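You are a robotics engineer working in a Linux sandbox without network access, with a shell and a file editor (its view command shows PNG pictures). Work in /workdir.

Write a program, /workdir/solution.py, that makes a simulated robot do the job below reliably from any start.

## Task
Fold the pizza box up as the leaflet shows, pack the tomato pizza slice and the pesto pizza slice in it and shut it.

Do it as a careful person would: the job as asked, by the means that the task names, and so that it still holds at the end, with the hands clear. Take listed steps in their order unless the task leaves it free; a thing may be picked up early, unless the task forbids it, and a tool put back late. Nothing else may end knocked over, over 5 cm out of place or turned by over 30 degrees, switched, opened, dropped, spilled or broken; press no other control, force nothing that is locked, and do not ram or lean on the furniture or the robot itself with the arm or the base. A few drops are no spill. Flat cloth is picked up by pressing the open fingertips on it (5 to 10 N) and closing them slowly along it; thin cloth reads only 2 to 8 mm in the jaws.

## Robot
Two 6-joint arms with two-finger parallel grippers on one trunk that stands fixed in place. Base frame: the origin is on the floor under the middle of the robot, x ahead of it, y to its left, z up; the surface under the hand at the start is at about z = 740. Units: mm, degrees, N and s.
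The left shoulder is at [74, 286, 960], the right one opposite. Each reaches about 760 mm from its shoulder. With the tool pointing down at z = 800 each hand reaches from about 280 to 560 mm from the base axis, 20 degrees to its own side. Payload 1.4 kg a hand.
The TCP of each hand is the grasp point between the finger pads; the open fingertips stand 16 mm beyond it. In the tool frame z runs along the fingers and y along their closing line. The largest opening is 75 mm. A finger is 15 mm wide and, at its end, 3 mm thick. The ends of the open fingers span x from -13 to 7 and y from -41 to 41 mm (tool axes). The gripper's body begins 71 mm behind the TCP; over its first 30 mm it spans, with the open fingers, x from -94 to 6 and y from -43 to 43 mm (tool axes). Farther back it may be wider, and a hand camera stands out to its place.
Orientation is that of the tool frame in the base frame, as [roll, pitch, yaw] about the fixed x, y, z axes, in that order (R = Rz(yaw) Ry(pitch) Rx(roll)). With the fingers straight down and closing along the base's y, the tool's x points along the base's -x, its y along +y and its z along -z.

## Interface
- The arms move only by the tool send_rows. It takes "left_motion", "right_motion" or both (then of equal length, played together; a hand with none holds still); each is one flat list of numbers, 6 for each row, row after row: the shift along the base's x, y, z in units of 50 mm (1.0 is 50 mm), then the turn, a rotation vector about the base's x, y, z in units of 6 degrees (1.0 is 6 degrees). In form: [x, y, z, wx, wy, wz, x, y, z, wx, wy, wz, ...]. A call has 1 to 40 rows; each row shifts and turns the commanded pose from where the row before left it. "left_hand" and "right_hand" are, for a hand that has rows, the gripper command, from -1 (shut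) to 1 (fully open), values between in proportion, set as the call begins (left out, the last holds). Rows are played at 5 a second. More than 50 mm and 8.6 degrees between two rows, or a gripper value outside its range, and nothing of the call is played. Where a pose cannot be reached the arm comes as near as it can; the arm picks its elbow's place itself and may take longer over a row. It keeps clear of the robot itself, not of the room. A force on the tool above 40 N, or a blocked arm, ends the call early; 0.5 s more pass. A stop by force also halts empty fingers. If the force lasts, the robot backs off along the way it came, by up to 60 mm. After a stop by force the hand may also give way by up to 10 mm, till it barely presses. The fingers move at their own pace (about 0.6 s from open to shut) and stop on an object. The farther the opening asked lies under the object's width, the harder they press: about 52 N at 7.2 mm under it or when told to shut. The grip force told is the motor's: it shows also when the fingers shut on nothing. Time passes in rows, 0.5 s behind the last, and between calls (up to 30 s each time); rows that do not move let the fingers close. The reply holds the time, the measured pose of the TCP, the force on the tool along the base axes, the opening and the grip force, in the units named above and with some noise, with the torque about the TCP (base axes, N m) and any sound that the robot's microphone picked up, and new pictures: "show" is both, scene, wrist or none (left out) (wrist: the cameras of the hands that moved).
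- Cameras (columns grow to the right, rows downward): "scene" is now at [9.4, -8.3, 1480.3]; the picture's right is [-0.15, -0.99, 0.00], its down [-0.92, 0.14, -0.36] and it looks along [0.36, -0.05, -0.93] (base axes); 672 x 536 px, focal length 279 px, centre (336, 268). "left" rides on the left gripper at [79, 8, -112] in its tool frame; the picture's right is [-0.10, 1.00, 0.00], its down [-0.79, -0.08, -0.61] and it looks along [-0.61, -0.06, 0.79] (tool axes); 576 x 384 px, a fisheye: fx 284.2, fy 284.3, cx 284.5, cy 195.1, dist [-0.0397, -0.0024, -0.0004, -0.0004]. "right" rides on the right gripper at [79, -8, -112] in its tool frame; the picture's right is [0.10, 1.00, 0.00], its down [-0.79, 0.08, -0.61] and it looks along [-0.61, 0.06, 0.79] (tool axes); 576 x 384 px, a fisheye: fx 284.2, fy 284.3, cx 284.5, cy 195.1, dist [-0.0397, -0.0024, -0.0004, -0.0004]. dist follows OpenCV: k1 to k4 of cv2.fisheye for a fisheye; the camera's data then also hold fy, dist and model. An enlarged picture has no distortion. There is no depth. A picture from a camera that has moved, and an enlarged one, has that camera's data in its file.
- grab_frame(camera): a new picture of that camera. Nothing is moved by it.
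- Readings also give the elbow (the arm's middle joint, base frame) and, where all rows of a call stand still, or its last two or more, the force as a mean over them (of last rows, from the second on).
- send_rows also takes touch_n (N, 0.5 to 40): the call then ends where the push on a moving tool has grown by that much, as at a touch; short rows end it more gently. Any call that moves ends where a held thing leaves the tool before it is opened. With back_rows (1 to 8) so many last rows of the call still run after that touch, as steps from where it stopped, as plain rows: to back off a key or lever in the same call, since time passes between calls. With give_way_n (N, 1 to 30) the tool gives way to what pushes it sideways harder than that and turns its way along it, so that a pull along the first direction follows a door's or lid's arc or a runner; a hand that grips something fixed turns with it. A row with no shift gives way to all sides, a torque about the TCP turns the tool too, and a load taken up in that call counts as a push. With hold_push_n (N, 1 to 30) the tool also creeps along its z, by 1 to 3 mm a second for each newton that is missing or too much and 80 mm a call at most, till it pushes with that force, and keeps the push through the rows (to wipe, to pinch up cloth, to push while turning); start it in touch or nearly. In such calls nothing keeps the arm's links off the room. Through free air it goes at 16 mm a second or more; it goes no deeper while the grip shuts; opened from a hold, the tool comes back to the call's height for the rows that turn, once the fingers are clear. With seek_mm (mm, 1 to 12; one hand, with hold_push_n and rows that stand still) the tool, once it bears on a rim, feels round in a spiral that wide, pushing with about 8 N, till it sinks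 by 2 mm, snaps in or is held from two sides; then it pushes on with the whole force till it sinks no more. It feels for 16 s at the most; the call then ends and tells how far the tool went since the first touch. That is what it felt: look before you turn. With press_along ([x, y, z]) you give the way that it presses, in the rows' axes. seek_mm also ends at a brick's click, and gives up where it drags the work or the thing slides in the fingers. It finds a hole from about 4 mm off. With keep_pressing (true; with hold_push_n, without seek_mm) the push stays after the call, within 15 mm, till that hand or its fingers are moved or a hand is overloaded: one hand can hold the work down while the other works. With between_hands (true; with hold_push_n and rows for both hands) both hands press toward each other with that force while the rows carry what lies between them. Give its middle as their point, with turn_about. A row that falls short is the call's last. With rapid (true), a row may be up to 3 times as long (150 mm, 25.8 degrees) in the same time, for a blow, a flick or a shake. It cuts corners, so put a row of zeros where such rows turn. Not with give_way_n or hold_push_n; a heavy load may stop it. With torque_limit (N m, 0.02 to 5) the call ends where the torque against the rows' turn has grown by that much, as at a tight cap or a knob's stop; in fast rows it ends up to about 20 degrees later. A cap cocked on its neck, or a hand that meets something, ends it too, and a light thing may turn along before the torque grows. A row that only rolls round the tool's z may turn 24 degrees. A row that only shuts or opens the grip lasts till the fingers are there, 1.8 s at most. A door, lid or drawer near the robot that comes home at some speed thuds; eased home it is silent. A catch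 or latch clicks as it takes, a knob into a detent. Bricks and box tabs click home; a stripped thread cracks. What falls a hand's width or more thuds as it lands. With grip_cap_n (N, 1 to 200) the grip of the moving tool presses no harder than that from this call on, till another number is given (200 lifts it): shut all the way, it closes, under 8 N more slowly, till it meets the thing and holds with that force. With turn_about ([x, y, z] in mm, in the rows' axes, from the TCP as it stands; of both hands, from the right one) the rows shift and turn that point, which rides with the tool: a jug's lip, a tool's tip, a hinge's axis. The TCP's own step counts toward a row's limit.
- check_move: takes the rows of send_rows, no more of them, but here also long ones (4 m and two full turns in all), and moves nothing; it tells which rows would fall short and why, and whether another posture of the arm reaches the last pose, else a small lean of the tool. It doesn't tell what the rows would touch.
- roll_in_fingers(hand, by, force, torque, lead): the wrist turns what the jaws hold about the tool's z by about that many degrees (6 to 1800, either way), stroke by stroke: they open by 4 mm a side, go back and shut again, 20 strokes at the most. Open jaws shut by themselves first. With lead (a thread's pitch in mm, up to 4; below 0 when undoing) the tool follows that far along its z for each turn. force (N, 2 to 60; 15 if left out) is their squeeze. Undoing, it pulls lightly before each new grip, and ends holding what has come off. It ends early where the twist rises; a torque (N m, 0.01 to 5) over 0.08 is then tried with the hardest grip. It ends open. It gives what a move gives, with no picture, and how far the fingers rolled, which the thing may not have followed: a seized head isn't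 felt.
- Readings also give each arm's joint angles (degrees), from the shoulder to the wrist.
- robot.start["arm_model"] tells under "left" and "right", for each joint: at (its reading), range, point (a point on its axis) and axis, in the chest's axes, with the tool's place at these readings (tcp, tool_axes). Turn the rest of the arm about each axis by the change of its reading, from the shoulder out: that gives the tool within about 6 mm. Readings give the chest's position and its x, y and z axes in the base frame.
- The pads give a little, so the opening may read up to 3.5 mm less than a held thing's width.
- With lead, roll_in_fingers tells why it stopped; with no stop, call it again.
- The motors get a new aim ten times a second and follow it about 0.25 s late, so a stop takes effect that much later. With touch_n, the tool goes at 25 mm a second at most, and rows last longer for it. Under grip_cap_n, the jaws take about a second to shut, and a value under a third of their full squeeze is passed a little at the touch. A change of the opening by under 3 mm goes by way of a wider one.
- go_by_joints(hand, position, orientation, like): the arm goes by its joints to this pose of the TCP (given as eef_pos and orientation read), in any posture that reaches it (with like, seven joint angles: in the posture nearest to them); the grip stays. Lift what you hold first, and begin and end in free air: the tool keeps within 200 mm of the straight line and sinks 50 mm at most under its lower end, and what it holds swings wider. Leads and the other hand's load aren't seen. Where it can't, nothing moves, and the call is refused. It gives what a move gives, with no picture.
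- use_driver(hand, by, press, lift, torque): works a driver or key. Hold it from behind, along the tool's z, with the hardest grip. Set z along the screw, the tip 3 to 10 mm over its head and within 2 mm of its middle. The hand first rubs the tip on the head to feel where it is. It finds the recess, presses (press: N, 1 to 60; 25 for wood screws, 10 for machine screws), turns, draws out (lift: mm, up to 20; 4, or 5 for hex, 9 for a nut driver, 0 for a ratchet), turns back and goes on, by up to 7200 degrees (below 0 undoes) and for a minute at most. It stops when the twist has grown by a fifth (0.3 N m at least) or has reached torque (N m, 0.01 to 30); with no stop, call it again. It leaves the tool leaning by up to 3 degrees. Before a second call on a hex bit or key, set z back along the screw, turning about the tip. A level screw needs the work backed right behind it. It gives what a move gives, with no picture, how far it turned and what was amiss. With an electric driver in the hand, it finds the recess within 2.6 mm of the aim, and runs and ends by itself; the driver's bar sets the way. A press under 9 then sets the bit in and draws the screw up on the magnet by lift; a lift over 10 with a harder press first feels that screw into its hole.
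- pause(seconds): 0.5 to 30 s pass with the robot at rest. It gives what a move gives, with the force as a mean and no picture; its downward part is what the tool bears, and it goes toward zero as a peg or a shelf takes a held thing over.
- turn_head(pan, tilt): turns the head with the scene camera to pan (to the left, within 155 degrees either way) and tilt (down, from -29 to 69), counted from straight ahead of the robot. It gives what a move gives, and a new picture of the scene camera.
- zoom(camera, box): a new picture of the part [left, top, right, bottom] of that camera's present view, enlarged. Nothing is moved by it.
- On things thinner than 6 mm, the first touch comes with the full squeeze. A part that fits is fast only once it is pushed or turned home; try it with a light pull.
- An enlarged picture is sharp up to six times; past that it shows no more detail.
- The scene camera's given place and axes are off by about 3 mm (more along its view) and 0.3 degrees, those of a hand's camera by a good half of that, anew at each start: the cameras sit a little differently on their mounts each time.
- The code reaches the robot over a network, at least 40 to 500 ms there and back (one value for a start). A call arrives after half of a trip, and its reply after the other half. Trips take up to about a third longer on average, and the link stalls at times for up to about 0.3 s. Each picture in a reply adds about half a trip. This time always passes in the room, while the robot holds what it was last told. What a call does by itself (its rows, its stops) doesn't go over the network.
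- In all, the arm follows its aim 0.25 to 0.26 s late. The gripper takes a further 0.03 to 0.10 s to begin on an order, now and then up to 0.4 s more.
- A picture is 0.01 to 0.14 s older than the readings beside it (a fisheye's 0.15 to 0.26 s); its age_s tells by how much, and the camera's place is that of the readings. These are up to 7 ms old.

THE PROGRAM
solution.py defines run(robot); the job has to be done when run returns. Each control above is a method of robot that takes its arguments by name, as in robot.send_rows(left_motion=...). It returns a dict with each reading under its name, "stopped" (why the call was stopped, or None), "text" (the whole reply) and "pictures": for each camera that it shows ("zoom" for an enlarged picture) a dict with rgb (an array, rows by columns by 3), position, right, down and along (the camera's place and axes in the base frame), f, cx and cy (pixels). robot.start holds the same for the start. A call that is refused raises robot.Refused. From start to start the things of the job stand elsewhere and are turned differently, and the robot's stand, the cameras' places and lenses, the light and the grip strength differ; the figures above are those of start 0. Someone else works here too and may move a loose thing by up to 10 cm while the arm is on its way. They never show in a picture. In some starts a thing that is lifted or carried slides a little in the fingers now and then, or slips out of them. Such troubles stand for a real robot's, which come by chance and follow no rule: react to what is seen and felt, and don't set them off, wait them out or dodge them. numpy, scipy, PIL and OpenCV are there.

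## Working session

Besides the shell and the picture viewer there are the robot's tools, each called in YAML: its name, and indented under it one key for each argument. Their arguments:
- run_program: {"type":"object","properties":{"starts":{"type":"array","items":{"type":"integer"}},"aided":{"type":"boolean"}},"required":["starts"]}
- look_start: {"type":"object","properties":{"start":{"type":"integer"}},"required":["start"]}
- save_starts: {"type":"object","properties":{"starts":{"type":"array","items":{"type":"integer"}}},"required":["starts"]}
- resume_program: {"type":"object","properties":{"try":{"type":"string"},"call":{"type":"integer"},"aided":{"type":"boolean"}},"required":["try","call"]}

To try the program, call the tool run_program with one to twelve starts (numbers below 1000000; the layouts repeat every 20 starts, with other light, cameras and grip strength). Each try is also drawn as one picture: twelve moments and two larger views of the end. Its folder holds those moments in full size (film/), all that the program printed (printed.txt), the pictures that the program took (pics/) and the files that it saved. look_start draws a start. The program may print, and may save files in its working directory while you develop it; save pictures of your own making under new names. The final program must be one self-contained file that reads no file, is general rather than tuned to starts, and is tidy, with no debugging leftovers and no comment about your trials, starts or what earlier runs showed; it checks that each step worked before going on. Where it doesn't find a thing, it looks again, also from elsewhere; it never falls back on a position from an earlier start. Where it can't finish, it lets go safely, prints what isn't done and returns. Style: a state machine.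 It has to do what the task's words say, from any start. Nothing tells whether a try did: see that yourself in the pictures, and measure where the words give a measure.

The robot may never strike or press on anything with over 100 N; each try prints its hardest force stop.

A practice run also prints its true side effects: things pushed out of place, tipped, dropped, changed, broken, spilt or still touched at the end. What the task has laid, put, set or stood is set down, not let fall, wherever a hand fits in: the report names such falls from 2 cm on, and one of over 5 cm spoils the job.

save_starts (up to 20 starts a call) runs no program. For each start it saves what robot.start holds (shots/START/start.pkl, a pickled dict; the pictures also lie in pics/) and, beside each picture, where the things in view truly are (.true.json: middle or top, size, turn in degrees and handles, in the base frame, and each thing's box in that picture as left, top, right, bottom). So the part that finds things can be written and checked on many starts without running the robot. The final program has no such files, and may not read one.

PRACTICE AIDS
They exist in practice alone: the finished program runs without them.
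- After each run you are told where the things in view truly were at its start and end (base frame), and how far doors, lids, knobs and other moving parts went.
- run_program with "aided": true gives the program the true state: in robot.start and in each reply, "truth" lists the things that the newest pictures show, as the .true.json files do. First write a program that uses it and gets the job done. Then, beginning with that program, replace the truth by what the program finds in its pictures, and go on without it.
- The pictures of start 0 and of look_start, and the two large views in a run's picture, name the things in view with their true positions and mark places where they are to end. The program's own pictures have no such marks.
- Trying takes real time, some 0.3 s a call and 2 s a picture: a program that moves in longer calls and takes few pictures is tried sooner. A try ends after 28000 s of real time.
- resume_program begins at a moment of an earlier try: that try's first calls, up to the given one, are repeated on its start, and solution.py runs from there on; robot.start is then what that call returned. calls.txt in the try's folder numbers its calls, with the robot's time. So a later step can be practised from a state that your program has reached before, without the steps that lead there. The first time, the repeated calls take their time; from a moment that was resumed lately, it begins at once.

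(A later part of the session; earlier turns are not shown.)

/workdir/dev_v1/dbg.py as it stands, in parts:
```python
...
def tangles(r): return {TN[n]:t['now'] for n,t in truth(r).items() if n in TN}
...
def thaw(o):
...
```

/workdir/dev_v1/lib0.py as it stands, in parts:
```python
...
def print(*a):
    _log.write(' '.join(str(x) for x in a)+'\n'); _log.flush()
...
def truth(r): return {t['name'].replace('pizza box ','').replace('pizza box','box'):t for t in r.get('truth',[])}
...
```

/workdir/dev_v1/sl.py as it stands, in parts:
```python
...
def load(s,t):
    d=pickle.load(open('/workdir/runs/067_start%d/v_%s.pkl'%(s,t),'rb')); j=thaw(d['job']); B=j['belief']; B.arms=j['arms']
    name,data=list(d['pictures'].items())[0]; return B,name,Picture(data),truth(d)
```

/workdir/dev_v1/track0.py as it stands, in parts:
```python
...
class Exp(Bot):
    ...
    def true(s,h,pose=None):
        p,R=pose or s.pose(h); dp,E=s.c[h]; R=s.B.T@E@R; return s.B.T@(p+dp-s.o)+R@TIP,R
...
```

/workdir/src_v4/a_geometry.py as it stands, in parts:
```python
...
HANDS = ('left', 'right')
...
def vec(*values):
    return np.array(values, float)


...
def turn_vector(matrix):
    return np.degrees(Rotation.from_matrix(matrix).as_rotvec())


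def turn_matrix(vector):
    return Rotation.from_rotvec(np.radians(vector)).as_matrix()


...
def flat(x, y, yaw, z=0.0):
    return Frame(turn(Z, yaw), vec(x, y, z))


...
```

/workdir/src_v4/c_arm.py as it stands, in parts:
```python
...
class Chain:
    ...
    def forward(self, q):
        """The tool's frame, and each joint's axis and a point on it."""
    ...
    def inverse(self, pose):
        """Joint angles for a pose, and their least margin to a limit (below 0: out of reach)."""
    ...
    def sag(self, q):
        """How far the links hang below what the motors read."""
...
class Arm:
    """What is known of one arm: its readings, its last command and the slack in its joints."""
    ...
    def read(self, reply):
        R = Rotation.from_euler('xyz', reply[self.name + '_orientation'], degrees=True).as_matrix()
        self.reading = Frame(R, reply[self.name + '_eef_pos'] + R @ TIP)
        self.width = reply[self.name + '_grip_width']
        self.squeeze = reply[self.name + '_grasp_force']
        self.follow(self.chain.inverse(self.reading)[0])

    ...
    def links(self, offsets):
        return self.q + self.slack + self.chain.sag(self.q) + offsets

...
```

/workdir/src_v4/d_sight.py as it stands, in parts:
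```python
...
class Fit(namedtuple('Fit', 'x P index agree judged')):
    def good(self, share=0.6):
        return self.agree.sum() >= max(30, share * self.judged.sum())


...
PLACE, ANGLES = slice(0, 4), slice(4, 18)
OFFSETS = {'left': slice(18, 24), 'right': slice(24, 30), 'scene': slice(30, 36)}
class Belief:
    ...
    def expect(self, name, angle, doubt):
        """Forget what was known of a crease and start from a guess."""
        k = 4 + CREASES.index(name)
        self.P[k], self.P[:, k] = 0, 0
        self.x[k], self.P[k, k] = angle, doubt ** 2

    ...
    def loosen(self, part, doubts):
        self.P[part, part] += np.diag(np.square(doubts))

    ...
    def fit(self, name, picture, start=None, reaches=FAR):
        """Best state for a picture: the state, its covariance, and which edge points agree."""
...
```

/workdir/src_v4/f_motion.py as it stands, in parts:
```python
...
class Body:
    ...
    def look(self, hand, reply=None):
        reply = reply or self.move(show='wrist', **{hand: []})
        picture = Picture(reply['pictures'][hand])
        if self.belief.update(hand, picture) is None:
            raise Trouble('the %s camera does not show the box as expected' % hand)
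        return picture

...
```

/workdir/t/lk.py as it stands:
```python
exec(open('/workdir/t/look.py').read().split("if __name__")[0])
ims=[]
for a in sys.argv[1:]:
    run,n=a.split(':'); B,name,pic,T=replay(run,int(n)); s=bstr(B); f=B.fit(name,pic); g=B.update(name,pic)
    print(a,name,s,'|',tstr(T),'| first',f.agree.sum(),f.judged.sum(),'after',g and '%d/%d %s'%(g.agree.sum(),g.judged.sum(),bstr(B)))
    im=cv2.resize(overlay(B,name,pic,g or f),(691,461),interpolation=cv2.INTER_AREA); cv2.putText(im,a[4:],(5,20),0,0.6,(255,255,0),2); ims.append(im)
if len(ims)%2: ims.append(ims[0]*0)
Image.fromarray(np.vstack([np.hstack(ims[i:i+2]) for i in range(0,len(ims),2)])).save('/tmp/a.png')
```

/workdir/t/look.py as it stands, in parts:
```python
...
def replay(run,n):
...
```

```bash
cd /workdir; sed -n 121,200p runs/071_start7/verb.txt | grep LOOK | cut -c1-120; cat dev/off.py; cat > t/offs.py <<'E'
exec(open('/workdir/t/look.py').read().split("if __name__")[0])
run=sys.argv[1]; a,b=int(sys.argv[2]),int(sys.argv[3])
for f in sorted(glob.glob('/workdir/runs/%s/look_*.pkl'%run),key=lambda f:int(f.split('_')[-1][:-4])):
    n=int(f.split('_')[-1][:-4]); L=pickle.load(open(f,'rb'))
    if not a<=n<=b: continue
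    x,P=L[1][:2]; s=np.sqrt(np.diag(P)); name=L[0]
    print(n,name,'L',x[OFFSETS['left']],'R',x[OFFSETS['right']],'z %.1f'%x[3],'sd',s[:3],s[OFFSETS[name]])
E
cd t; python3 offs.py 071_start7 0 260
```

```text
   LOOK left 69/96 d(6,1,-1) side+ 64/82
   LOOK left 122/152 d(11,-13,-2) side+ 55/66 side- 9/0
   LOOK right 153/154 d(12,-5,-2) 
   LOOK right 161/161 d(11,-7,-1) 
   LOOK right 149/150 d(10,-5,-1) 
   LOOK left 106/162 d(18,-4,0) 
   LOOK left 133/163 d(20,-11,-2) 
   LOOK left 123/140 d(25,-13,-2) 
   LOOK left 103/111 d(25,-15,-1) 
   LOOK left 109/129 d(27,-11,-1) be+ -1/-15 fe+ 1/-15
   LOOK left 122/147 d(24,-11,-0) be+ -1/-15 fe+ 3/-15
   LOOK left 136/158 d(24,-10,-1) be+ -1/-15 fe+ 6/-15
   LOOK scene 243/270 d(9,-3,-1) be+ -2/-15
   LOOK right 194/229 d(9,-3,-1) be+ -3/-15 fe+ 6/-15
   LOOK left 201/216 d(16,-6,-1) be+ -3/-15 fe+ 6/-15
   LOOK left 129/152 d(19,-9,-1) be+ -3/-15 fe+ 7/-15
import glob,os,json,sys,time
CHECKPOINT=None
exec(''.join(open(f).read()+'\n' for f in sorted(glob.glob('/workdir/src/*.py'))))
os.chdir('/tmp'); exec(open('/workdir/dev/dbg.py').read()); os.chdir('/workdir')
from PIL import Image
def loadpic(f):
    d=json.load(open(f[:-4]+'.json')); d['rgb']=np.array(Image.open(f).convert('RGB')); return d
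3 scene L [0. 0. 0. 0. 0. 0.] R [0. 0. 0. 0. 0. 0.] z 740.0 sd [10. 10.  4.] [3.  3.  3.  0.3 0.3 0.3]
4 right L [0. 0. 0. 0. 0. 0.] R [0. 0. 0. 0. 0. 0.] z 740.0 sd [4.3 4.5 0.4] [0.5 0.8 1.2 1.3 1.2 1.5]
6 left L [0. 0. 0. 0. 0. 0.] R [ 0.1 -0.4 -1.  -0.9 -0.6 -0.5] z 740.0 sd [3.1 3.3 0.3] [0.5 0.8 1.2 1.3 1.2 1.5]
8 right L [-0.1 -0.7 -2.1 -3.6 -2.3  2.7] R [ 0.1 -0.3 -1.2 -0.9 -0.7 -0.4] z 740.1 sd [3.9 3.7 0.9] [0.4 0.5 0.8 0.5 0.4 0.5]
9 right L [ 0.  -0.6 -2.1 -3.6 -2.5  3.1] R [ 0.2 -0.2 -1.4 -0.6 -0.6 -0.2] z 740.1 sd [2.3 2.1 0.4] [0.3 0.4 0.7 0.4 0.2 0.5]
18 right L [ 0.  -0.6 -2.1 -3.6 -2.5  3.1] R [ 0.2 -0.2 -1.4 -0.6 -0.6 -0.2] z 740.0 sd [14.2 14.1  3. ] [0.4 0.4 0.7 0.6 0.5 0.6]
19 right L [ 0.  -0.6 -2.1 -3.6 -2.5  3.1] R [ 0.2 -0.2 -1.4 -0.6 -0.6 -0.2] z 740.0 sd [2.9 2.5 0.6] [0.4 0.4 0.7 0.4 0.4 0.6]
20 right L [ 0.1 -0.6 -2.2 -3.7 -2.6  3.3] R [ 0.1 -0.5 -0.6 -0.9 -0.5 -0.5] z 740.0 sd [2.7 2.1 0.5] [0.4 0.3 0.6 0.4 0.3 0.5]
33 right L [ 0.1 -0.6 -2.2 -3.6 -2.6  3.2] R [ 0.1 -0.4 -0.9 -0.7 -0.6 -0.6] z 740.4 sd [14.2 14.2  3. ] [0.5 0.4 0.6 0.6 0.6 0.7]
35 left L [ 0.1 -0.6 -2.2 -3.6 -2.6  3.2] R [ 0.  -0.4 -1.  -0.7 -0.7 -0.6] z 740.4 sd [3.6 2.8 0.8] [0.5 0.6 0.8 0.6 0.4 0.7]
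40 scene L [ 0.1 -0.6 -2.2 -3.6 -2.6  3.2] R [ 0.  -0.4 -1.  -0.7 -0.7 -0.6] z 740.4 sd [15.4 15.3  5.1] [2.5 2.5 1.9 0.2 0.2 0.3]
41 right L [ 0.1 -0.6 -2.2 -3.6 -2.5  3.2] R [ 0.  -0.4 -1.  -0.7 -0.7 -0.6] z 740.4 sd [2.6 2.3 0.3] [0.4 0.4 0.6 0.5 0.4 0.7]
43 left L [ 0.1 -0.6 -2.2 -3.7 -2.5  3.2] R [ 0.  -0.5 -1.1 -0.7 -0.6 -0.5] z 740.3 sd [2.4 2.1 0.3] [0.5 0.6 0.8 0.6 0.4 0.7]
45 right L [ 0.4 -0.5 -1.7 -3.9 -2.3  3.4] R [-0.1 -0.4 -1.1 -0.6 -0.5 -0.6] z 740.4 sd [3.4 3.1 0.7] [0.4 0.3 0.6 0.4 0.2 0.5]
46 right L [ 0.5 -0.6 -1.6 -3.7 -2.3  3.2] R [ 0.  -0.2 -1.3 -0.7 -0.5 -0.4] z 740.3 sd [2.2 1.9 0.4] [0.4 0.3 0.6 0.4 0.2 0.4]
55 right L [ 0.5 -0.6 -1.6 -3.7 -2.3  3.3] R [ 0.  -0.1 -1.5 -0.6 -0.5 -0.4] z 740.3 sd [14.2 14.1  3. ] [0.4 0.4 0.6 0.6 0.5 0.6]
56 right L [ 0.5 -0.6 -1.6 -3.7 -2.3  3.3] R [ 0.  -0.2 -1.5 -0.5 -0.7 -0.4] z 740.3 sd [3.3 2.4 0.6] [0.4 0.3 0.6 0.4 0.4 0.6]
57 right L [ 0.5 -0.6 -1.6 -3.7 -2.3  3.3] R [ 0.1 -0.  -1.5 -0.5 -0.6 -0.3] z 740.3 sd [3.8 2.7 0.8] [0.5 0.4 0.7 0.4 0.5 0.7]
69 right L [ 0.5 -0.6 -1.6 -3.7 -2.3  3.3] R [-0.  -0.1 -1.5 -0.6 -0.5 -0.4] z 740.3 sd [14.6 14.3  3.2] [0.7 0.5 0.8 0.8 0.8 1. ]
71 left L [ 0.5 -0.6 -1.6 -3.7 -2.3  3.3] R [-0.1 -0.1 -1.6 -0.4 -0.8 -0.5] z 740.3 sd [4.4 3.4 1.1] [0.5 0.7 0.8 0.6 0.3 0.7]
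76 scene L [ 0.5 -0.6 -1.6 -3.7 -2.3  3.3] R [-0.1 -0.1 -1.6 -0.4 -0.8 -0.5] z 740.3 sd [15.6 15.4  5.1] [2.4 2.4 1.7 0.2 0.2 0.3]
77 right L [ 0.5 -0.6 -1.6 -3.7 -2.3  3.3] R [-0.1 -0.1 -1.6 -0.4 -0.8 -0.6] z 740.3 sd [2.4 1.9 0.3] [0.6 0.5 0.8 0.5 0.5 0.9]
79 left L [ 0.5 -0.5 -1.6 -3.7 -2.3  3.3] R [-0.4 -0.3 -1.4 -0.4 -0.6 -0.5] z 740.4 sd [2.4 1.8 0.3] [0.5 0.7 0.8 0.6 0.4 0.7]
80 left L [ 0.6 -0.8 -1.3 -4.1 -2.2  3.5] R [-0.5 -0.2 -1.5 -0.3 -0.7 -0.6] z 740.4 sd [2.2 1.7 0.3] [0.4 0.6 0.8 0.6 0.3 0.6]
85 scene L [ 0.6 -0.8 -1.3 -4.1 -2.2  3.5] R [-0.5 -0.2 -1.5 -0.3 -0.7 -0.6] z 740.4 sd [15.2 15.1  5. ] [2.3 2.4 1.7 0.2 0.2 0.3]
86 right L [ 0.6 -0.8 -1.4 -4.1 -2.2  3.5] R [-0.5 -0.2 -1.5 -0.3 -0.7 -0.6] z 740.4 sd [2.3 1.8 0.3] [0.4 0.4 0.7 0.5 0.2 0.4]
88 left L [ 0.6 -0.8 -1.4 -4.1 -2.2  3.5] R [-0.6 -0.2 -1.4 -0.4 -0.6 -0.7] z 740.4 sd [2.2 1.8 0.3] [0.4 0.6 0.8 0.6 0.3 0.6]
89 left L [ 0.8 -1.  -1.1 -4.4 -2.   3.7] R [-0.6 -0.2 -1.5 -0.3 -0.6 -0.8] z 740.4 sd [2.1 1.7 0.3] [0.4 0.6 0.8 0.5 0.3 0.6]
95 left L [ 1.1 -1.  -1.  -4.7 -1.9  4.1] R [-0.7 -0.2 -1.6 -0.2 -0.6 -0.8] z 740.5 sd [12.4 12.4  4.1] [0.5 0.7 0.9 0.6 0.5 0.7]
97 right L [ 0.9 -0.9 -1.2 -5.5 -1.6  4.1] R [-0.8 -0.2 -1.5 -0.3 -0.6 -0.9] z 740.5 sd [5.9 4.9 1. ] [0.3 0.4 0.7 0.5 0.2 0.4]
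98 right L [ 0.7 -0.8 -0.7 -5.6 -1.5  3.8] R [-1.3 -0.3 -1.4 -0.4 -0.5 -1.1] z 740.5 sd [3.9 2.6 0.7] [0.5 0.5 0.8 0.5 0.5 0.6]
110 right L [ 0.7 -0.8 -0.7 -5.6 -1.5  3.8] R [-1.4 -0.2 -1.5 -0.4 -0.5 -0.9] z 740.5 sd [14.7 14.3  3.1] [0.6 0.6 1.  0.7 0.9 0.9]
112 left L [ 0.7 -0.8 -0.7 -5.6 -1.5  3.8] R [-1.4 -0.3 -1.5 -0.3 -0.5 -1. ] z 740.5 sd [4.9 3.1 1. ] [0.6 0.7 1.  0.7 0.5 0.7]
118 left L [ 1.  -0.6 -0.5 -6.5 -1.   4. ] R [-1.6 -0.3 -1.5 -0.2 -0.7 -1.1] z 740.5 sd [13.3 13.4  4.2] [0.7 0.7 1.1 0.7 0.6 0.9]
119 left L [ 1.  -0.7 -0.7 -7.  -1.   4. ] R [-1.8 -0.4 -1.4 -0.2 -0.7 -1.2] z 740.5 sd [5.2 4.8 1.1] [0.7 0.7 1.  0.6 0.5 0.9]
120 left L [ 1.3 -1.5  0.1 -8.  -0.5  4.2] R [-1.8 -0.3 -1.4 -0.4 -0.5 -1.2] z 740.2 sd [3.7 4.2 1. ] [0.7 0.6 0.9 0.5 0.3 0.7]
132 left L [ 1.3 -1.6  0.4 -8.2 -0.3  4.1] R [-1.8 -0.3 -1.4 -0.4 -0.5 -1.2] z 740.2 sd [14.7 14.7  3.2] [0.9 0.7 1.  0.7 0.6 0.9]
133 left L [ 1.2 -1.8  0.3 -8.4  0.1  4. ] R [-1.8 -0.3 -1.4 -0.4 -0.5 -1.2] z 740.2 sd [4.8 5.2 1.2] [0.9 0.6 1.  0.6 0.4 0.9]
139 left L [ 1.2 -1.9  0.6 -8.3  0.1  4.6] R [-1.8 -0.3 -1.4 -0.4 -0.5 -1.2] z 740.2 sd [12.6 12.8  4.1] [0.9 0.6 0.9 0.5 0.2 0.3]
144 scene L [ 1.2 -2.1  0.7 -8.3  0.1  4.6] R [-1.7 -0.3 -1.4 -0.4 -0.5 -1.2] z 740.3 sd [15.5 15.7  5.1] [2.3 2.4 1.6 0.2 0.2 0.3]
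145 right L [ 1.3 -2.2  0.8 -8.3  0.1  4.6] R [-1.8 -0.3 -1.4 -0.4 -0.5 -1.2] z 740.3 sd [2.1 1.7 0.3] [0.6 0.5 0.9 0.5 0.4 0.9]
147 left L [ 1.3 -2.3  0.9 -8.4  0.1  4.7] R [-1.2 -0.3 -1.3 -0.6 -0.9 -1.2] z 740.3 sd [2.  1.6 0.3] [0.8 0.6 0.9 0.5 0.2 0.3]
148 left L [ 1.8 -3.1  1.7 -7.8 -0.2  4.7] R [-1.5 -0.3 -1.3 -0.6 -1.  -1.3] z 740.4 sd [2.9 2.8 0.6] [0.5 0.7 0.8 0.5 0.2 0.5]
154 left L [ 1.9 -2.7  1.8 -8.6  0.1  4.1] R [-1.6 -0.3 -1.3 -0.6 -1.  -1.3] z 740.5 sd [12.4 12.5  4.1] [0.6 0.6 0.9 0.5 0.3 0.6]
155 left L [ 1.8 -2.9  1.9 -8.8  0.1  4.1] R [-1.6 -0.3 -1.3 -0.6 -1.  -1.3] z 740.5 sd [3.1 3.6 0.8] [0.6 0.6 0.9 0.5 0.3 0.7]
156 left L [ 1.9 -2.6  2.1 -8.7 -0.3  4. ] R [-1.6 -0.3 -1.3 -0.6 -1.  -1.3] z 740.5 sd [3.4 4.2 0.9] [0.7 0.6 0.9 0.6 0.4 0.7]
165 left L [ 1.8 -2.4  2.  -8.9 -0.1  4. ] R [-1.6 -0.3 -1.3 -0.6 -1.  -1.3] z 740.5 sd [14.5 14.7  3.2] [0.8 0.6 1.  0.9 0.6 0.9]
166 left L [ 1.8 -2.5  1.6 -8.8  0.1  4. ] R [-1.6 -0.3 -1.3 -0.6 -1.  -1.4] z 740.5 sd [4.2 6.  1.1] [0.8 0.6 0.9 0.8 0.5 0.9]
167 left L [ 1.8 -2.3  1.7 -8.8 -0.1  3.9] R [-1.6 -0.3 -1.3 -0.6 -1.  -1.4] z 740.5 sd [4.7 6.1 1.2] [0.9 0.7 1.  0.8 0.6 1. ]
176 left L [ 1.8 -2.6  2.2 -9.1  0.   3.9] R [-1.6 -0.3 -1.3 -0.6 -1.  -1.3] z 740.5 sd [14.7 15.   3.2] [0.9 0.6 0.9 0.8 0.6 1.1]
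177 left L [ 1.8 -2.7  2.1 -9.1  0.2  3.9] R [-1.6 -0.3 -1.3 -0.6 -1.  -1.3] z 740.5 sd [4.8 5.8 1.3] [0.9 0.6 0.9 0.7 0.5 1.1]
178 left L [ 1.6 -2.5  2.2 -9.2  0.1  3.8] R [-1.6 -0.3 -1.3 -0.6 -1.  -1.3] z 740.5 sd [5.2 5.9 1.4] [1.  0.6 1.  0.7 0.5 1.2]
190 left L [ 1.6 -2.5  2.3 -9.2 -0.1  3.9] R [-1.6 -0.3 -1.3 -0.6 -1.  -1.3] z 740.5 sd [15.  15.3  3.4] [1.  0.7 1.1 1.  0.8 1.4]
191 left L [ 1.6 -2.5  2.2 -9.4  0.1  4. ] R [-1.6 -0.3 -1.3 -0.6 -1.  -1.3] z 740.5 sd [5.1 6.3 1.6] [1.  0.7 1.1 0.8 0.5 1.3]
199 left L [ 1.4 -1.3 -0.1 -8.3 -0.3  3.9] R [-1.7 -0.3 -1.2 -0.6 -1.  -1.4] z 740.3 sd [10.7 11.4  3.2] [1.  0.4 0.5 0.6 0.4 0.6]
200 left L [ 1.3 -1.8 -0.3 -8.  -0.2  3.6] R [-1.7 -0.3 -1.3 -0.6 -1.  -1.4] z 740.6 sd [3.9 5.6 1.1] [1.  0.3 0.4 0.3 0.1 0.5]
206 left L [ 1.  -1.3 -0.  -8.1 -0.4  3.3] R [-1.7 -0.3 -1.3 -0.6 -1.  -1.4] z 740.5 sd [12.8 13.4  4.2] [1.1 0.4 0.6 0.5 0.4 0.6]
207 left L [ 1.1 -1.3 -0.1 -8.2 -0.3  3.5] R [-1.7 -0.3 -1.3 -0.6 -1.  -1.4] z 740.5 sd [4.4 5.7 1.2] [1.1 0.4 0.6 0.4 0.3 0.6]
213 left L [ 1.1 -1.3 -0.1 -8.   0.1  3.5] R [-1.7 -0.3 -1.3 -0.6 -1.  -1.4] z 740.6 sd [12.6 13.2  4.2] [1.1 0.3 0.5 0.3 0.2 0.4]
214 left L [ 1.1 -1.3 -0.2 -8.   0.1  3.5] R [-1.7 -0.3 -1.3 -0.6 -1.  -1.4] z 740.6 sd [4.  5.4 1.2] [1.1 0.3 0.5 0.3 0.2 0.4]
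222 left L [ 1.  -1.  -0.8 -7.8  0.1  3.9] R [-1.7 -0.3 -1.3 -0.6 -1.  -1.4] z 740.7 sd [10.7 11.3  3.2] [1.1 0.3 0.4 0.4 0.3 0.4]
223 left L [ 1.1 -1.5 -1.  -7.6 -0.2  3.8] R [-1.7 -0.3 -1.3 -0.6 -1.  -1.4] z 740.7 sd [4.9 6.  1.3] [1.2 0.4 0.6 0.3 0.2 0.6]
231 left L [ 1.  -0.9 -0.5 -7.6 -0.2  3.8] R [-1.7 -0.3 -1.3 -0.6 -1.  -1.4] z 740.7 sd [11.2 11.7  3.3] [1.2 0.4 0.7 0.5 0.4 0.6]
233 right L [ 1.  -1.  -0.9 -7.5  0.1  3.8] R [-1.7 -0.3 -1.3 -0.6 -1.  -1.4] z 740.7 sd [4.9 6.1 1.4] [0.3 0.4 0.7 0.4 0.3 0.4]
241 right L [ 1.7 -1.2 -0.5 -7.6  0.   4.1] R [-2.6 -0.1 -1.5 -0.5 -0.7 -1.3] z 740.7 sd [10.4 10.4  3.1] [0.4 0.5 0.8 0.6 0.5 0.6]
243 left L [ 1.7 -1.2 -0.5 -7.6  0.   4.1] R [-2.5 -0.2 -1.5 -0.5 -0.6 -1.3] z 740.7 sd [3.1 2.5 0.7] [0.5 0.4 0.6 0.3 0.2 0.6]
244 left L [ 1.8 -1.2 -0.2 -7.5 -0.4  4.3] R [-3.  -0.2 -1.5 -0.5 -0.5 -1.4] z 740.7 sd [2.9 2.6 0.8] [0.5 0.4 0.7 0.5 0.3 0.7]
253 left L [ 1.6 -1.3 -0.3 -7.6 -0.2  4.1] R [-3.  -0.2 -1.5 -0.5 -0.5 -1.4] z 740.7 sd [14.4 14.3  3.2] [0.6 0.5 0.9 0.7 0.6 0.9]
254 left L [ 1.6 -1.3 -0.3 -7.7  0.   4.2] R [-3.  -0.2 -1.5 -0.5 -0.5 -1.5] z 740.7 sd [4.  3.3 1.1] [0.6 0.5 0.9 0.6 0.4 0.9]
255 left L [ 1.4 -1.1 -0.3 -8.   0.   4. ] R [-3.  -0.2 -1.5 -0.5 -0.5 -1.4] z 740.7 sd [4.2 3.7 1.2] [0.7 0.5 0.9 0.6 0.4 1. ]
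```

```bash
cd /workdir/t; cat > ls.py <<'E'
exec(open('/workdir/t/look.py').read().split("if __name__")[0])
for run in sys.argv[1:]:
    f=sorted(glob.glob('/workdir/runs/%s/look_*.pkl'%run),key=lambda f:int(f.split('_')[-1][:-4]))[-1]
    L=pickle.load(open(f,'rb')); arms=thaw(L[1][3]); x=L[1][0]
    print(run,[ (h,a.lens_shift) for h,a in arms.items()],x[OFFSETS['left']],x[OFFSETS['right']])
E
python3 ls.py 071_start{1,2,6,7,8,14}; python3 lk.py 071_start7:6 071_start7:80 071_start7:112 071_start7:364; ls ../shots | head -50
```

```text
071_start1 [('left', array([-0.4, -0. , -1.2])), ('right', array([-0.5,  1.1,  0.3]))] [-0.4 -0.1 -0.8  2.1 -0.7 -2.7] [ 0.9 -0.8  0.1  0.1 -0.1  1.9]
071_start2 [('left', array([-2.8, -1.7,  0.6])), ('right', array([ 3.7, -0.2, -2.2]))] [ 0.4  0.6 -1.4 -2.5  2.1  1.5] [ 0.3 -0.9 -0.3 -2.9  0.6  3.9]
071_start6 [('left', array([-0.7,  1.7,  1.4])), ('right', array([-1.1,  0.4, -2.1]))] [ 0.4 -0.7 -0.3 -0.9  0.1  1.8] [-1.3 -0.1 -0.7  1.  -1.3  0.8]
071_start7 [('left', array([-0.8,  2.1, -0.2])), ('right', array([0.9, 0.7, 2.1]))] [ 1.6 -2.2  1.  -9.  -0.4  3.8] [-2.9  1.7 -3.8  0.8 -0.7 -2.2]
071_start8 [('left', array([-0.1,  1.5, -3. ])), ('right', array([ 2.6,  1.6, -2.6]))] [-0.8 -0.8 -0.7 -0.8 -1.9  2. ] [ 0.6 -0.7 -0.4 -1.4  1.7 -0.5]
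071_start14 [('left', array([1.6, 0.6, 0.1])), ('right', array([1. , 0.4, 0.6]))] [-0.4 -0.5 -0.4  0.3 -0.8  2.1] [-0.9 -0.6  0.2  0.7 -1.7 -1.6]
071_start7:6 left B(254,50,-23.2)  | T(251,49,0,-23,0)  | first 6 132 after 157/173 B(254,54,-24.2) 
071_start7:80 left B(245,59,-24.6) side+=80 | T(241,58,0,-24,0) side+=82 | first 43 104 after None
071_start7:112 left B(275,94,-13.1) side+=85 | T(265,99,0,-12,0) side+=83 | first 86 162 after 106/162 B(283,95,-11.8) side+=81
071_start7:364 left B(344,140,-10.3) be+=87 be-=87 front=87 fe+=86 fe-=86 inner=89 side+=89 side-=89 top=89 wing-=12 | T(318,159,1,-7,0) be+=89 be-=88 fe-=89 inner=91 side+=90 side-=89 top=88 | first 134 136 after 135/136 B(345,139,-9.6) be+=87 be-=87 front=87 fe+=86 fe-=86 inner=89 side+=89 side-=89 top=89 wing-=2
0
1
10
11
12
13
14
15
16
17
18
19
2
3
4
5
6
7
8
9
```

View /tmp/a.png

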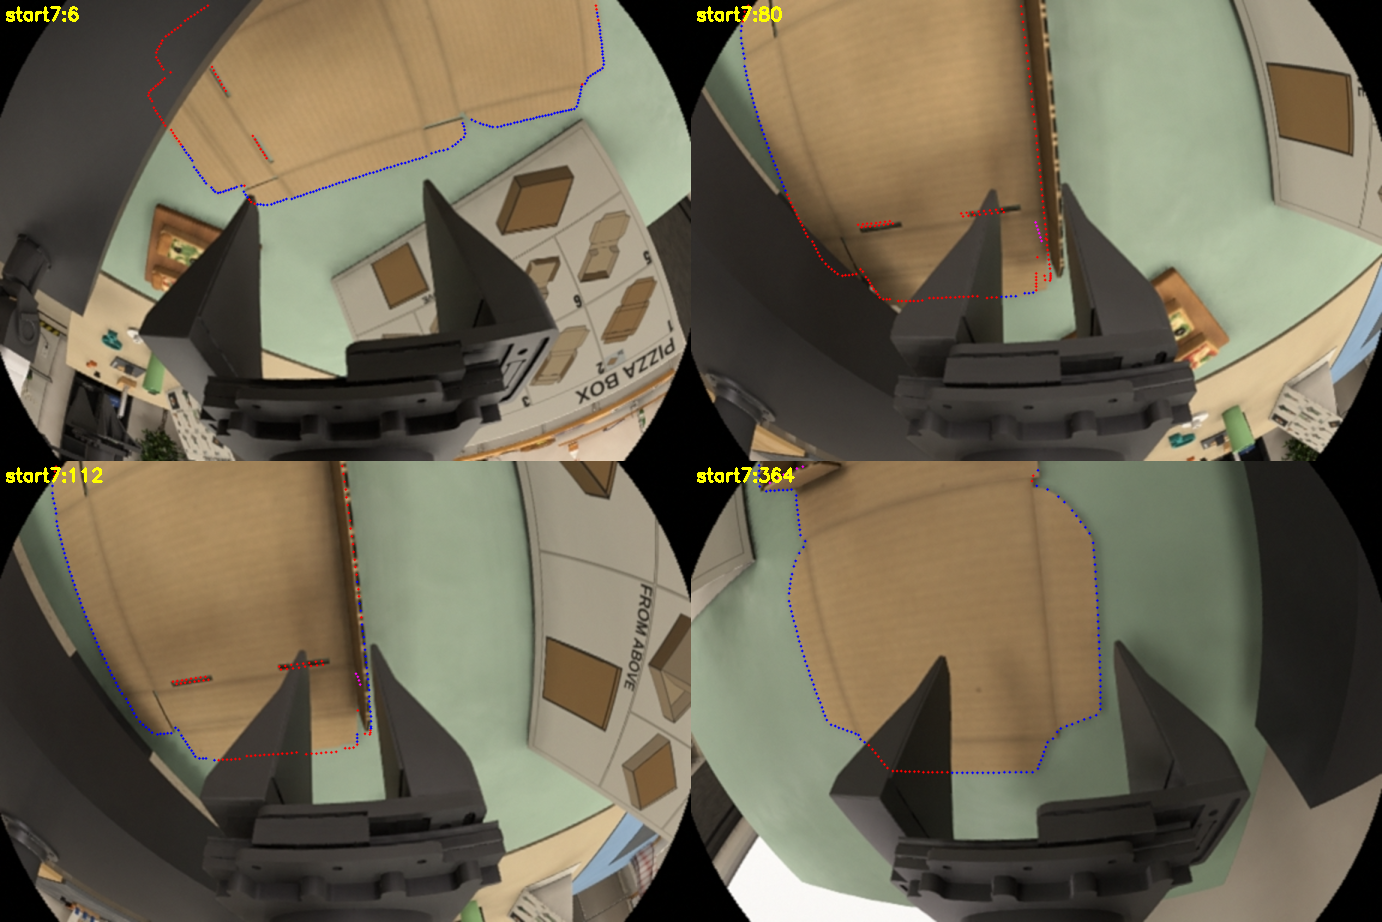

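```bash
cd /workdir/t; cat > true_off.py <<'E'
exec(open('/workdir/t/look.py').read().split("if __name__")[0])
out=[]
for run in sys.argv[1:]:
    fs=sorted(glob.glob('/workdir/runs/%s/look_*.pkl'%run),key=lambda f:int(f.split('_')[-1][:-4]))
    for f in fs[::1]:
        n=int(f.split('_')[-1][:-4]); L=pickle.load(open(f,'rb'))
        if L[0]=='scene' or n>520: continue
        B,name,pic,T=replay(run,n); b=truth(T).get('box')
        if not b or b['tilt']>0.6: continue
        g=B.fit(name,pic)
        if not g.good(0.8) or g.agree.sum()<90: continue
        # refit with free camera
        B.x=g.x.copy(); 
        for c,a in tangles(T).items(): B.expect(c,a,0.7)
        B.P[PLACE]=0;B.P[:,PLACE]=0;B.P[OFFSETS[name]]=0;B.P[:,OFFSETS[name]]=0
        B.loosen(PLACE,[.01]*4); B.loosen(OFFSETS[name],[10]*6); B.x[3]=740
        h=B.fit(name,pic,None,(6,4,3,3))
        if not h.good(0.85): continue
        arm=B.arms[name]; tool=arm.chain.forward(arm.links(h.x[OFFSETS[name]]))[0]
        tb=flat(*b['centre'][:2],b['yaw'],740); true=tb*flat(*h.x[PLACE]).inverse()*tool
        q=arm.chain.inverse(true)[0]
        out.append(dict(run=run,n=n,hand=name,q=arm.q,dq=q-arm.q,slack=arm.slack,sag=arm.chain.sag(arm.q),dt=true.t-arm.reading.t,dr=turn_vector(true.R@arm.reading.R.T),R=arm.reading.R,t=arm.reading.t,sd=np.sqrt(np.diag(h.P))[OFFSETS[name]],bc=b['centre'],yaw=b['yaw']))
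pickle.dump(out,open('/tmp/off_%s.pkl'%sys.argv[1],'wb'))
E
(python3 true_off.py 071_start7 071_start2 071_start1 & python3 true_off.py 071_start6 071_start8 071_start14; wait) 2>&1 | tail; python3 - <<'E'
import pickle,numpy as np
np.set_printoptions(precision=1,suppress=True,linewidth=200)
D=pickle.load(open('/tmp/off_071_start7.pkl','rb'))
print(D[0]['bc'],D[0]['yaw'])
for d in [d for d in D if d['run']=='071_start7' and d['hand']=='left'][::3]: print(d['n'],d['q'].round(),d['dq'],d['dt'],d['dr'],d['sd'])
E
```

```text
[251.0, 49.0, 741.0] -23.0
43 [ 44.  12. 101.  73.  92.  -3.] [ 4.  -6.1  6.6 -8.7  0.2  7.7] [-10.6 -22.4  -5.4] [-5.8 -6.2  3.7] [0.7 1.  1.3 0.9 0.5 1. ]
132 [ 41.  33. 103.  41.  99. -57.] [  3.   -6.4   9.4 -11.    0.5   6.4] [-12.6 -15.8   4. ] [-6.3 -6.5  3.4] [0.3 0.7 0.8 0.6 0.4 0.3]
154 [ 28.  41.  82.  58.  77. -61.] [  1.4  -8.4  12.9 -13.3   0.2   5.3] [-6.8 -9.5  4.1] [-3.9 -6.6  3.7] [0.2 0.7 1.  0.6 0.3 0.2]
206 [ 56.  36.  95.  70.  99. -34.] [  4.3  -4.3   6.8 -10.1  -0.5   8.8] [-20.  -21.9 -13.9] [-6.4 -6.4  4.2] [0.4 0.6 0.9 0.8 0.4 0.6]
214 [ 19.  32. 103.  53.  90. -89.] [  0.5  -7.4  10.6 -11.8  -0.7   5. ] [-4.4 -4.2  0.8] [-3.2 -7.9  4.6] [0.5 1.2 1.1 0.9 0.8 0.5]
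264 [45. 59. 56. 75. 92. 43.] [  1.8  -8.2  15.4 -14.8   0.1   6.5] [ -7.1 -16.7  -7.3] [-5.2 -6.1  4.6] [0.4 1.4 2.4 1.7 0.7 0.5]
286 [44. 55. 64. 71. 92. 43.] [  2.3  -7.8  14.1 -14.6   0.4   6.6] [ -7.7 -18.1  -7.5] [-5.2 -6.8  4.3] [0.4 0.8 1.6 1.4 0.7 0.5]
297 [45. 55. 64. 71. 92. 43.] [  2.4  -7.9  14.2 -14.5   0.5   6.6] [ -8.6 -17.8  -7.1] [-5.2 -6.7  4.1] [0.4 0.8 1.5 1.4 0.7 0.4]
309 [ 11.  23. 116.  44.  70.  12.] [  0.4  -7.4   9.1 -10.5   0.1   4.8] [ 0.1 -5.1  0.9] [-1.5 -7.   4.1] [0.2 0.4 0.6 0.6 0.3 0.3]
355 [-31.  21. 128.  44.  80.  48.] [-4.2 -4.7  5.6 -8.5  0.  -1. ] [ 2.  20.5 -5.2] [ 4.2 -6.6  3.2] [0.6 0.9 0.6 0.5 0.6 0.7]
366 [-30.  26. 133.  34.  81.  48.] [-4.4 -4.8  6.5 -9.4 -0.1 -0.5] [ 0.9 18.8 -4.1] [ 4.  -6.8  3.9] [0.5 0.9 0.6 0.5 0.7 0.7]
381 [-34.  22. 126.  43.  82.  44.] [-4.4 -4.9  5.9 -8.8 -0.2 -0.5] [ 0.4 21.4 -4. ] [ 4.5 -6.5  3.8] [0.7 1.1 0.7 0.6 0.8 0.8]
393 [-29.  18. 132.  42.  81.  50.] [-4.5 -4.9  5.5 -8.3 -0.  -0.9] [ 2.7 20.4 -4.4] [ 3.9 -6.8  3.6] [0.6 0.9 0.6 0.5 0.7 0.7]
406 [-35.  27. 131.  35.  81.  45.] [-4.7 -4.   5.6 -9.2 -0.2 -1.2] [ 0.7 21.8 -5.4] [ 4.4 -6.5  3.6] [0.5 1.1 0.6 0.5 0.7 0.7]
415 [-32.  25. 134.  33.  81.  48.] [-4.4 -4.4  5.8 -9.  -0.1 -0.8] [ 2.  20.  -4.1] [ 4.2 -6.5  3.7] [0.5 1.  0.6 0.5 0.7 0.7]
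434 [-35.  19. 131.  43.  81.  45.] [-5.  -4.7  5.5 -8.5  0.  -1.1] [-0.2 22.6 -5.8] [ 4.7 -6.3  3.9] [0.6 1.  0.6 0.5 0.7 0.9]
450 [-33.  19. 130.  43.  80.  47.] [-4.6 -4.9  5.6 -8.4  0.1 -0.8] [ 0.5 21.2 -5.2] [ 4.5 -6.4  3.8] [0.6 0.9 0.6 0.5 0.6 0.8]
462 [-31.  25. 135.  33.  81.  49.] [-4.7 -4.8  6.4 -9.4 -0.1 -0.4] [ 0.7 19.6 -4.2] [ 4.2 -6.6  4.3] [0.5 0.9 0.6 0.5 0.7 0.7]
473 [-33.  27. 130.  38.  83.  48.] [-4.6 -4.5  6.1 -9.6  0.  -0.9] [ 0.7 21.1 -6.1] [ 4.5 -6.7  3.7] [0.5 1.  0.6 0.5 0.7 0.7]
515 [-19.  16. 130.  50.  93.  67.] [-3.7 -6.9  7.5 -9.6  0.   0.3] [ 3.7 14.9 -6.1] [ 3.3 -8.4  4. ] [0.9 0.8 0.6 0.8 0.8 1.1]
```

```bash
cd /workdir/t; cat > fit_off.py <<'E'
exec(open('/workdir/dev/off.py').read())
from scipy.optimize import least_squares
D=pickle.load(open('/tmp/off_071_start7.pkl','rb'))+pickle.load(open('/tmp/off_071_start6.pkl','rb'))
S=pickle.load(open('/workdir/shots/0/start.pkl','rb'))
res={}
for run in sorted({d['run'] for d in D}):
  k=run.split('start')[1]; S=pickle.load(open('/workdir/shots/%s/start.pkl'%k,'rb'))
  for h in HANDS:
    ch=Arm(h,S).chain; ds=[d for d in D if d['run']==run and d['hand']==h]
    if len(ds)<5: continue
    def r(p,shift=True):
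        o=[]
        for d in ds:
            t=ch.forward(d['q']+d['slack']+d['sag']+p[:6])[0]
            o.append(np.r_[(t.t+p[6:9]*shift-d['t']-d['dt'])/2,turn_vector(t.R@(turn_matrix(d['dr'])@d['R']).T)/.4])
        return np.r_[np.ravel(o),p[:6]/3,p[6:]/40]
    a=least_squares(lambda p:r(p,False),np.zeros(9),loss='soft_l1'); b=least_squares(r,np.zeros(9),loss='soft_l1')
    def rms(f): 
        e=f.fun[:-9].reshape(-1,6); return np.sqrt((e**2).mean(0))*[2,2,2,.4,.4,.4]
    print(run,h,len(ds),'no shift',rms(a),'shift',rms(b),'dq',b.x[:6],'shift',b.x[6:],'pan range %d %d'%(min(d['q'][0] for d in ds),max(d['q'][0] for d in ds)))
    res[run,h]=(b.x,ch,Arm(h,S).q)
for (run,h),(p,ch,q0) in res.items():
    print(run,h,q0.round(),'at start',ch.forward(q0+p[:6]+ch.sag(q0))[0].t+p[6:]-ch.forward(q0)[0].t)
pickle.dump({k:(v[0],v[2]) for k,v in res.items()},open('/tmp/res.pkl','wb'))
E
python3 fit_off.py
```

```text
071_start1 left 14 no shift [2.3 3.9 2.6 0.3 0.2 0.4] shift [0.7 2.3 1.1 0.3 0.2 0.4] dq [-0.9 -0.5  0.3  1.9 -0.6 -3.5] shift [13.1 -5.6  1. ] pan range 11 34
071_start1 right 6 no shift [1.5 0.6 1.  0.2 0.1 0.2] shift [1.4 0.6 1.  0.1 0.1 0.2] dq [-0.2  0.  -0.2 -0.2 -0.3  1.1] shift [1.4 0.4 3.8] pan range 52 69
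071_start14 left 25 no shift [1.2 1.8 1.8 0.3 0.3 0.5] shift [1.1 1.1 1.1 0.2 0.3 0.5] dq [-0.2 -1.   0.1  0.4 -0.7  1.9] shift [ 7.5  2.4 -1.2] pan range 0 46
071_start2 left 42 no shift [0.8 2.3 1.5 0.3 0.4 0.4] shift [0.7 1.7 1.2 0.3 0.4 0.4] dq [ 0.5 -0.2 -0.9 -2.3  2.2  0.3] shift [-7.3 -1.6  1.6] pan range 6 51
071_start2 right 7 no shift [1.4 3.5 1.  0.2 0.1 0.4] shift [0.7 1.1 1.  0.1 0.2 0.4] dq [ 0.2 -0.3 -0.1 -3.4  1.1  4.3] shift [-10.5  -2.1   6.2] pan range 16 61
071_start6 left 56 no shift [1.6 1.5 1.  0.3 0.4 0.4] shift [1.4 1.1 1.  0.3 0.4 0.4] dq [ 0.1 -0.5 -1.1 -0.1  0.5  2.1] shift [-1.9  1.3 -0.8] pan range -30 52
071_start6 right 7 no shift [1.8 1.  1.3 0.3 0.4 0.4] shift [1.4 0.4 1.4 0.4 0.4 0.4] dq [-0.  -0.1 -0.3  0.1 -0.8  1.7] shift [ 5.9 -4.4  2.9] pan range 31 59
071_start7 left 60 no shift [ 6.6 19.2  5.8  0.4  0.5  0.5] shift [1.3 1.9 1.5 0.4 0.5 0.5] dq [ 0.2 -1.4  0.7 -8.9 -0.3  4.2] shift [-30.    6.5   3.9] pan range -35 56
071_start7 right 17 no shift [1.4 1.  0.9 0.2 0.2 0.4] shift [1.4 1.  0.8 0.2 0.2 0.4] dq [-0.1 -0.4 -1.1 -0.6 -0.5 -0.7] shift [-1.7  0.1 -0.5] pan range 25 63
071_start8 left 52 no shift [1.6 1.7 2.2 0.6 0.5 0.4] shift [1.5 1.7 2.3 0.6 0.5 0.4] dq [-0.7 -1.2  0.1 -0.9 -1.3  2.1] shift [ 1.   1.3 -1.8] pan range -12 52
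071_start1 left [19. 18. 91. 71. 90. 19.] at start [ 0.   4.9 -1.8]
071_start1 right [-29.   5.  93.  81.  91. -29.] at start [-0.8  2.6 -1.3]
071_start14 left [26.  7. 92. 82. 90. 26.] at start [ 0.6  2.6 -2.2]
071_start2 left [18. 16. 93. 71. 90. 18.] at start [ 2.9 -0.5 -1.9]
071_start2 right [33. 19. 88. 73. 90. 33.] at start [-0.4  4.6 -0.5]
071_start6 left [-27.  25.  80.  74.  91. -27.] at start [-1.6  0.7 -0.8]
071_start6 right [-45.  24.  81.  74.  91. -44.] at start [ 4.5  2.3 -2.8]
071_start7 left [-18.   6. 104.  70.  91. -18.] at start [ 0.8 11.  -2.3]
071_start7 right [ 4.  7. 99. 74. 90.  4.] at start [ 0.9  0.6 -0.6]
071_start8 left [26.  7. 96. 77. 90. 26.] at start [-0.6 -0.3 -3. ]
```

```bash
cd /workdir/t; cat > q0.py <<'E'
exec(open('/workdir/t/fit_off.py').read().split('res={}')[0])
G=[]
for run in sorted({d['run'] for d in D}):
  k=run.split('start')[1]; S=pickle.load(open('/workdir/shots/%s/start.pkl'%k,'rb'))
  for h in HANDS:
    ds=[d for d in D if d['run']==run and d['hand']==h]
    if len(ds)>=5: G.append((run,h,Arm(h,S).chain,ds[::max(1,len(ds)//16)]))
def cost(q0,show=False,sd=2.5):
    tot=0
    for run,h,ch,ds in G:
        def r(p):
            sh=ch.forward(q0)[0].t-ch.forward(q0+p[:6]+ch.sag(q0))[0].t+p[6:]; o=[]
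            for d in ds:
                t=ch.forward(d['q']+d['slack']+d['sag']+p[:6])[0]
                o.append(np.r_[(t.t+sh-d['t']-d['dt'])/2,turn_vector(t.R@(turn_matrix(d['dr'])@d['R']).T)/.5])
            return np.r_[np.ravel(o),p[:6]/[1,1,1,3,2,3],p[6:]/sd]
        b=least_squares(r,np.zeros(9),loss='soft_l1'); tot+=b.cost
        if show: print(run,h,b.x)
    return tot
for pan in (-10,0,10,20): print(pan,cost(vec(pan,15,90,75,90,pan)))
for q in ((0,40,80,60,90,0),(0,5,105,70,90,0),(0,30,100,50,90,0)): print(q,cost(vec(*q)))
cost(vec(0,15,90,75,90,0),True,5)
E
time python3 q0.py
```

```text
-10 187.55699452111006
0 184.59500811263433
10 185.58243510390494
20 189.02631781655865
(0, 40, 80, 60, 90, 0) 185.563239192568
(0, 5, 105, 70, 90, 0) 184.66120175103146
(0, 30, 100, 50, 90, 0) 183.86052011694414
071_start1 left [-0.8 -0.5  0.1  2.  -0.6 -3.2 -1.2  0.  -1.6]
071_start1 right [-0.1  0.1 -0.1 -0.5 -0.3  1.2 -0.7  0.9 -1.5]
071_start14 left [-0.2 -0.9 -0.   0.5 -0.7  1.9  0.3 -0.5 -2.2]
071_start2 left [ 0.5 -0.5 -0.5 -2.5  2.1  0.4  2.4  1.8 -1.8]
071_start2 right [ 0.1 -0.3 -0.1 -3.4  1.   4.2  0.2 -1.3 -0. ]
071_start6 left [ 0.3 -0.2 -1.1 -0.5  0.5  2.2  0.1  0.7 -0.5]
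071_start6 right [-0.  -0.1 -0.2  0.1 -0.8  1.7  1.4 -0.4 -1.3]
071_start7 left [ 0.  -1.2  0.4 -8.5 -0.3  4.   1.7  0.8 -2.5]
071_start7 right [-0.1 -0.4 -0.9 -0.8 -0.5 -0.7  1.1  0.5 -1.1]
071_start8 left [-0.7 -1.3  0.1 -0.6 -1.3  2.2 -1.  -1.  -3.2]
real	0m32.205s
user	0m32.116s
sys	0m0.090s
```

```bash
cd /workdir; for s in 1 2 6 7 8 14; do grep -i "stop\|block" runs/071_start$s/log.txt | grep NOTE | awk '{print $2}' | sort -un | while read n; do grep -B1 "^$n " runs/071_start$s/verb.txt | head -2 | cut -d' ' -f1-14 | sed 's/ T(.*//' | tr '\n' '|' | tr -s ' '; grep "NOTE $n " runs/071_start$s/log.txt | head -1 | cut -c12-95; done | sed "s/^/$s: /" | head -8; done | cut -c1-260; grep -n "width = min(OPEN, arm.width + 25)" solution.py
```

```text
1: 94 draw_up:1366 l[63 1 2] w47.9 g6 F[ -4 1|95 draw_up:1371 l[70 -5 10] w28.5 g0 F[ -6 0 -15]|topped in row 3 (left hand): the arm was blocked (hand on something outside); the co
1: 146 draw_up:1366 l[49 -1 -2] w29.6 g11 F[ -4 1 -19]|147 draw_up:1366 l[66 -4 13] w21.1 g4 F[ -6 0 -19]|stopped in row 3 (left hand): the arm was blocked (hand on something outside); the c
2: 98 draw_up:1366 l[48 2 2] w35.0 g3 F[ -4 0|99 draw_up:1366 l[58 -3 9] w24.6 g0 F[ -7 -2 -16]|topped in row 4 (left hand): the force on the tool passed its limit at 40 N (the rea
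2: 293 roll_front:1426 l[-3 38 -1] w0.0 g43 F[ 0 1 -17]|294 roll_front:1427 l[-6 33 3] w0.0 g43 F[ 0 1|stopped in row 3 (right hand): the held thing left the tool; the commanded pose is n
2: 349 roll_front:1431 l[-1 40 -1] w0.0 g41 F[ 0 0 -19]|350 roll_front:1432 l[-4 35 2] w0.0 g42 F[ 0 0|stopped in row 2 (right hand): the held thing left the tool; the commanded pose is n
6: 31 draw_up:1355 l[-84 2 0] w74.8 g0 F[ -3 |32 draw_up:1356 l[-81 3 2] w69.8 g0 F[ -2 |topped in row 2 (left hand): the force on the tool passed its limit at 40 N (the rea
6: 334 draw_up:1366 l[ 60 225 3] w58.5 g6 F[ -2 -1|335 draw_up:1366 l[ 69 226 12] w37.3 g0 F[ -5 0|stopped in row 4 (left hand): the arm was blocked (hand on something outside); the c
6: 347 draw_up:1366 l[ 42 208 2] w32.1 g2 F[ -5 -1|348 draw_up:1374 l[ 56 213 11] w25.2 g1 F[ -8 1|stopped in row 6 (left hand): the arm was blocked (hand on something outside); the c
7: 377 draw_up:1355 l[-80 225 1] w74.6 g0 F[ -1 0|378 draw_up:1356 l[-81 220 4] w65.7 g0 F[ 0 |stopped in row 5 (left hand): the force on the tool passed its limit at 40 N (the re
7: 399 draw_up:1366 l[-73 207 3] w34.6 g0 F[ 2 |400 draw_up:1379 l[-81 198 9] w41.2 g0 F[ 0 0 -5]|stopped in row 2 (left hand): the force on the tool passed its limit at 40 N (the re
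7: 408 draw_up:1356 l[-84 227 0] w69.4 g5 F[ 1 -1|409 draw_up:1360 l[-85 221 2] w67.7 g0 F[ 2 -1|stopped in row 2 (left hand): the force on the tool passed its limit at 40 N (the re
7: 418 draw_up:1360 l[-83 213 -1] w69.3 g3 F[ 2 -1 -19]|419 draw_up:1363 l[-85 206 2] w62.5 g0 F[ 3 |stopped in row 4 (left hand): the force on the tool passed its limit at 40 N (the re
7: 437 draw_up:1356 l[-84 227 -1] w69.8 g4 F[ 1 -1 -19]|438 draw_up:1360 l[-85 221 2] w64.9 g0 F[ 2 |stopped in row 2 (left hand): the force on the tool passed its limit at 40 N (the re
7: 589 draw_up:1356 l[ 76 226 -1] w67.0 g4 F[ 0 |590 draw_up:1360 l[ 71 219 2] w65.5 g0 F[ -1 |stopped in row 2 (left hand): the force on the tool passed its limit at 40 N (the re
7: 703 draw_up:1355 l[ 78 199 -1] w75.0 g0 F[ 1 |704 draw_up:1356 l[ 71 194 3] w62.5 g0 F[ 0 |stopped in row 6 (left hand): the force on the tool passed its limit at 40 N (the re
7: 711 draw_up:1355 l[ 78 215 -2] w75.2 g0 F[ 1 -1|712 draw_up:1356 l[ 72 210 2] w68.3 g0 F[ 0 |stopped in row 5 (left hand): the force on the tool passed its limit at 40 N (the re
8: 39 draw_up:1377 l[49 -1 2] w15.6 g5 F[ -5 0 -18]|40 draw_up:1379 l[66 1 13] w30.6 g1 F[ 2 2|topped in row 2 (left hand): the force on the tool passed its limit at 40 N (the rea
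8: 484 draw_up:1366 l[ 46 212 5] w54.0 g6 F[ -2 -1|485 draw_up:1371 l[ 55 212 8] w31.7 g0 F[ -6 |stopped in row 3 (left hand): the arm was blocked (hand on something outside); the c
14: 324 draw_up:1366 l[ 67 224 0] w57.1 g13 F[ -3 |325 draw_up:1366 l[ 74 223 8] w43.6 g0 F[ -8 |stopped in row 5 (left hand): the arm was blocked (hand on something outside); the c
14: 338 draw_up:1371 l[ 37 210 1] w24.5 g0 F[ -6 |339 draw_up:1374 l[ 53 211 11] w23.1 g1 F[ -8 1|stopped in row 5 (left hand): the arm was blocked (hand on something outside); the c
1378:        width = min(OPEN, arm.width + 25)
```

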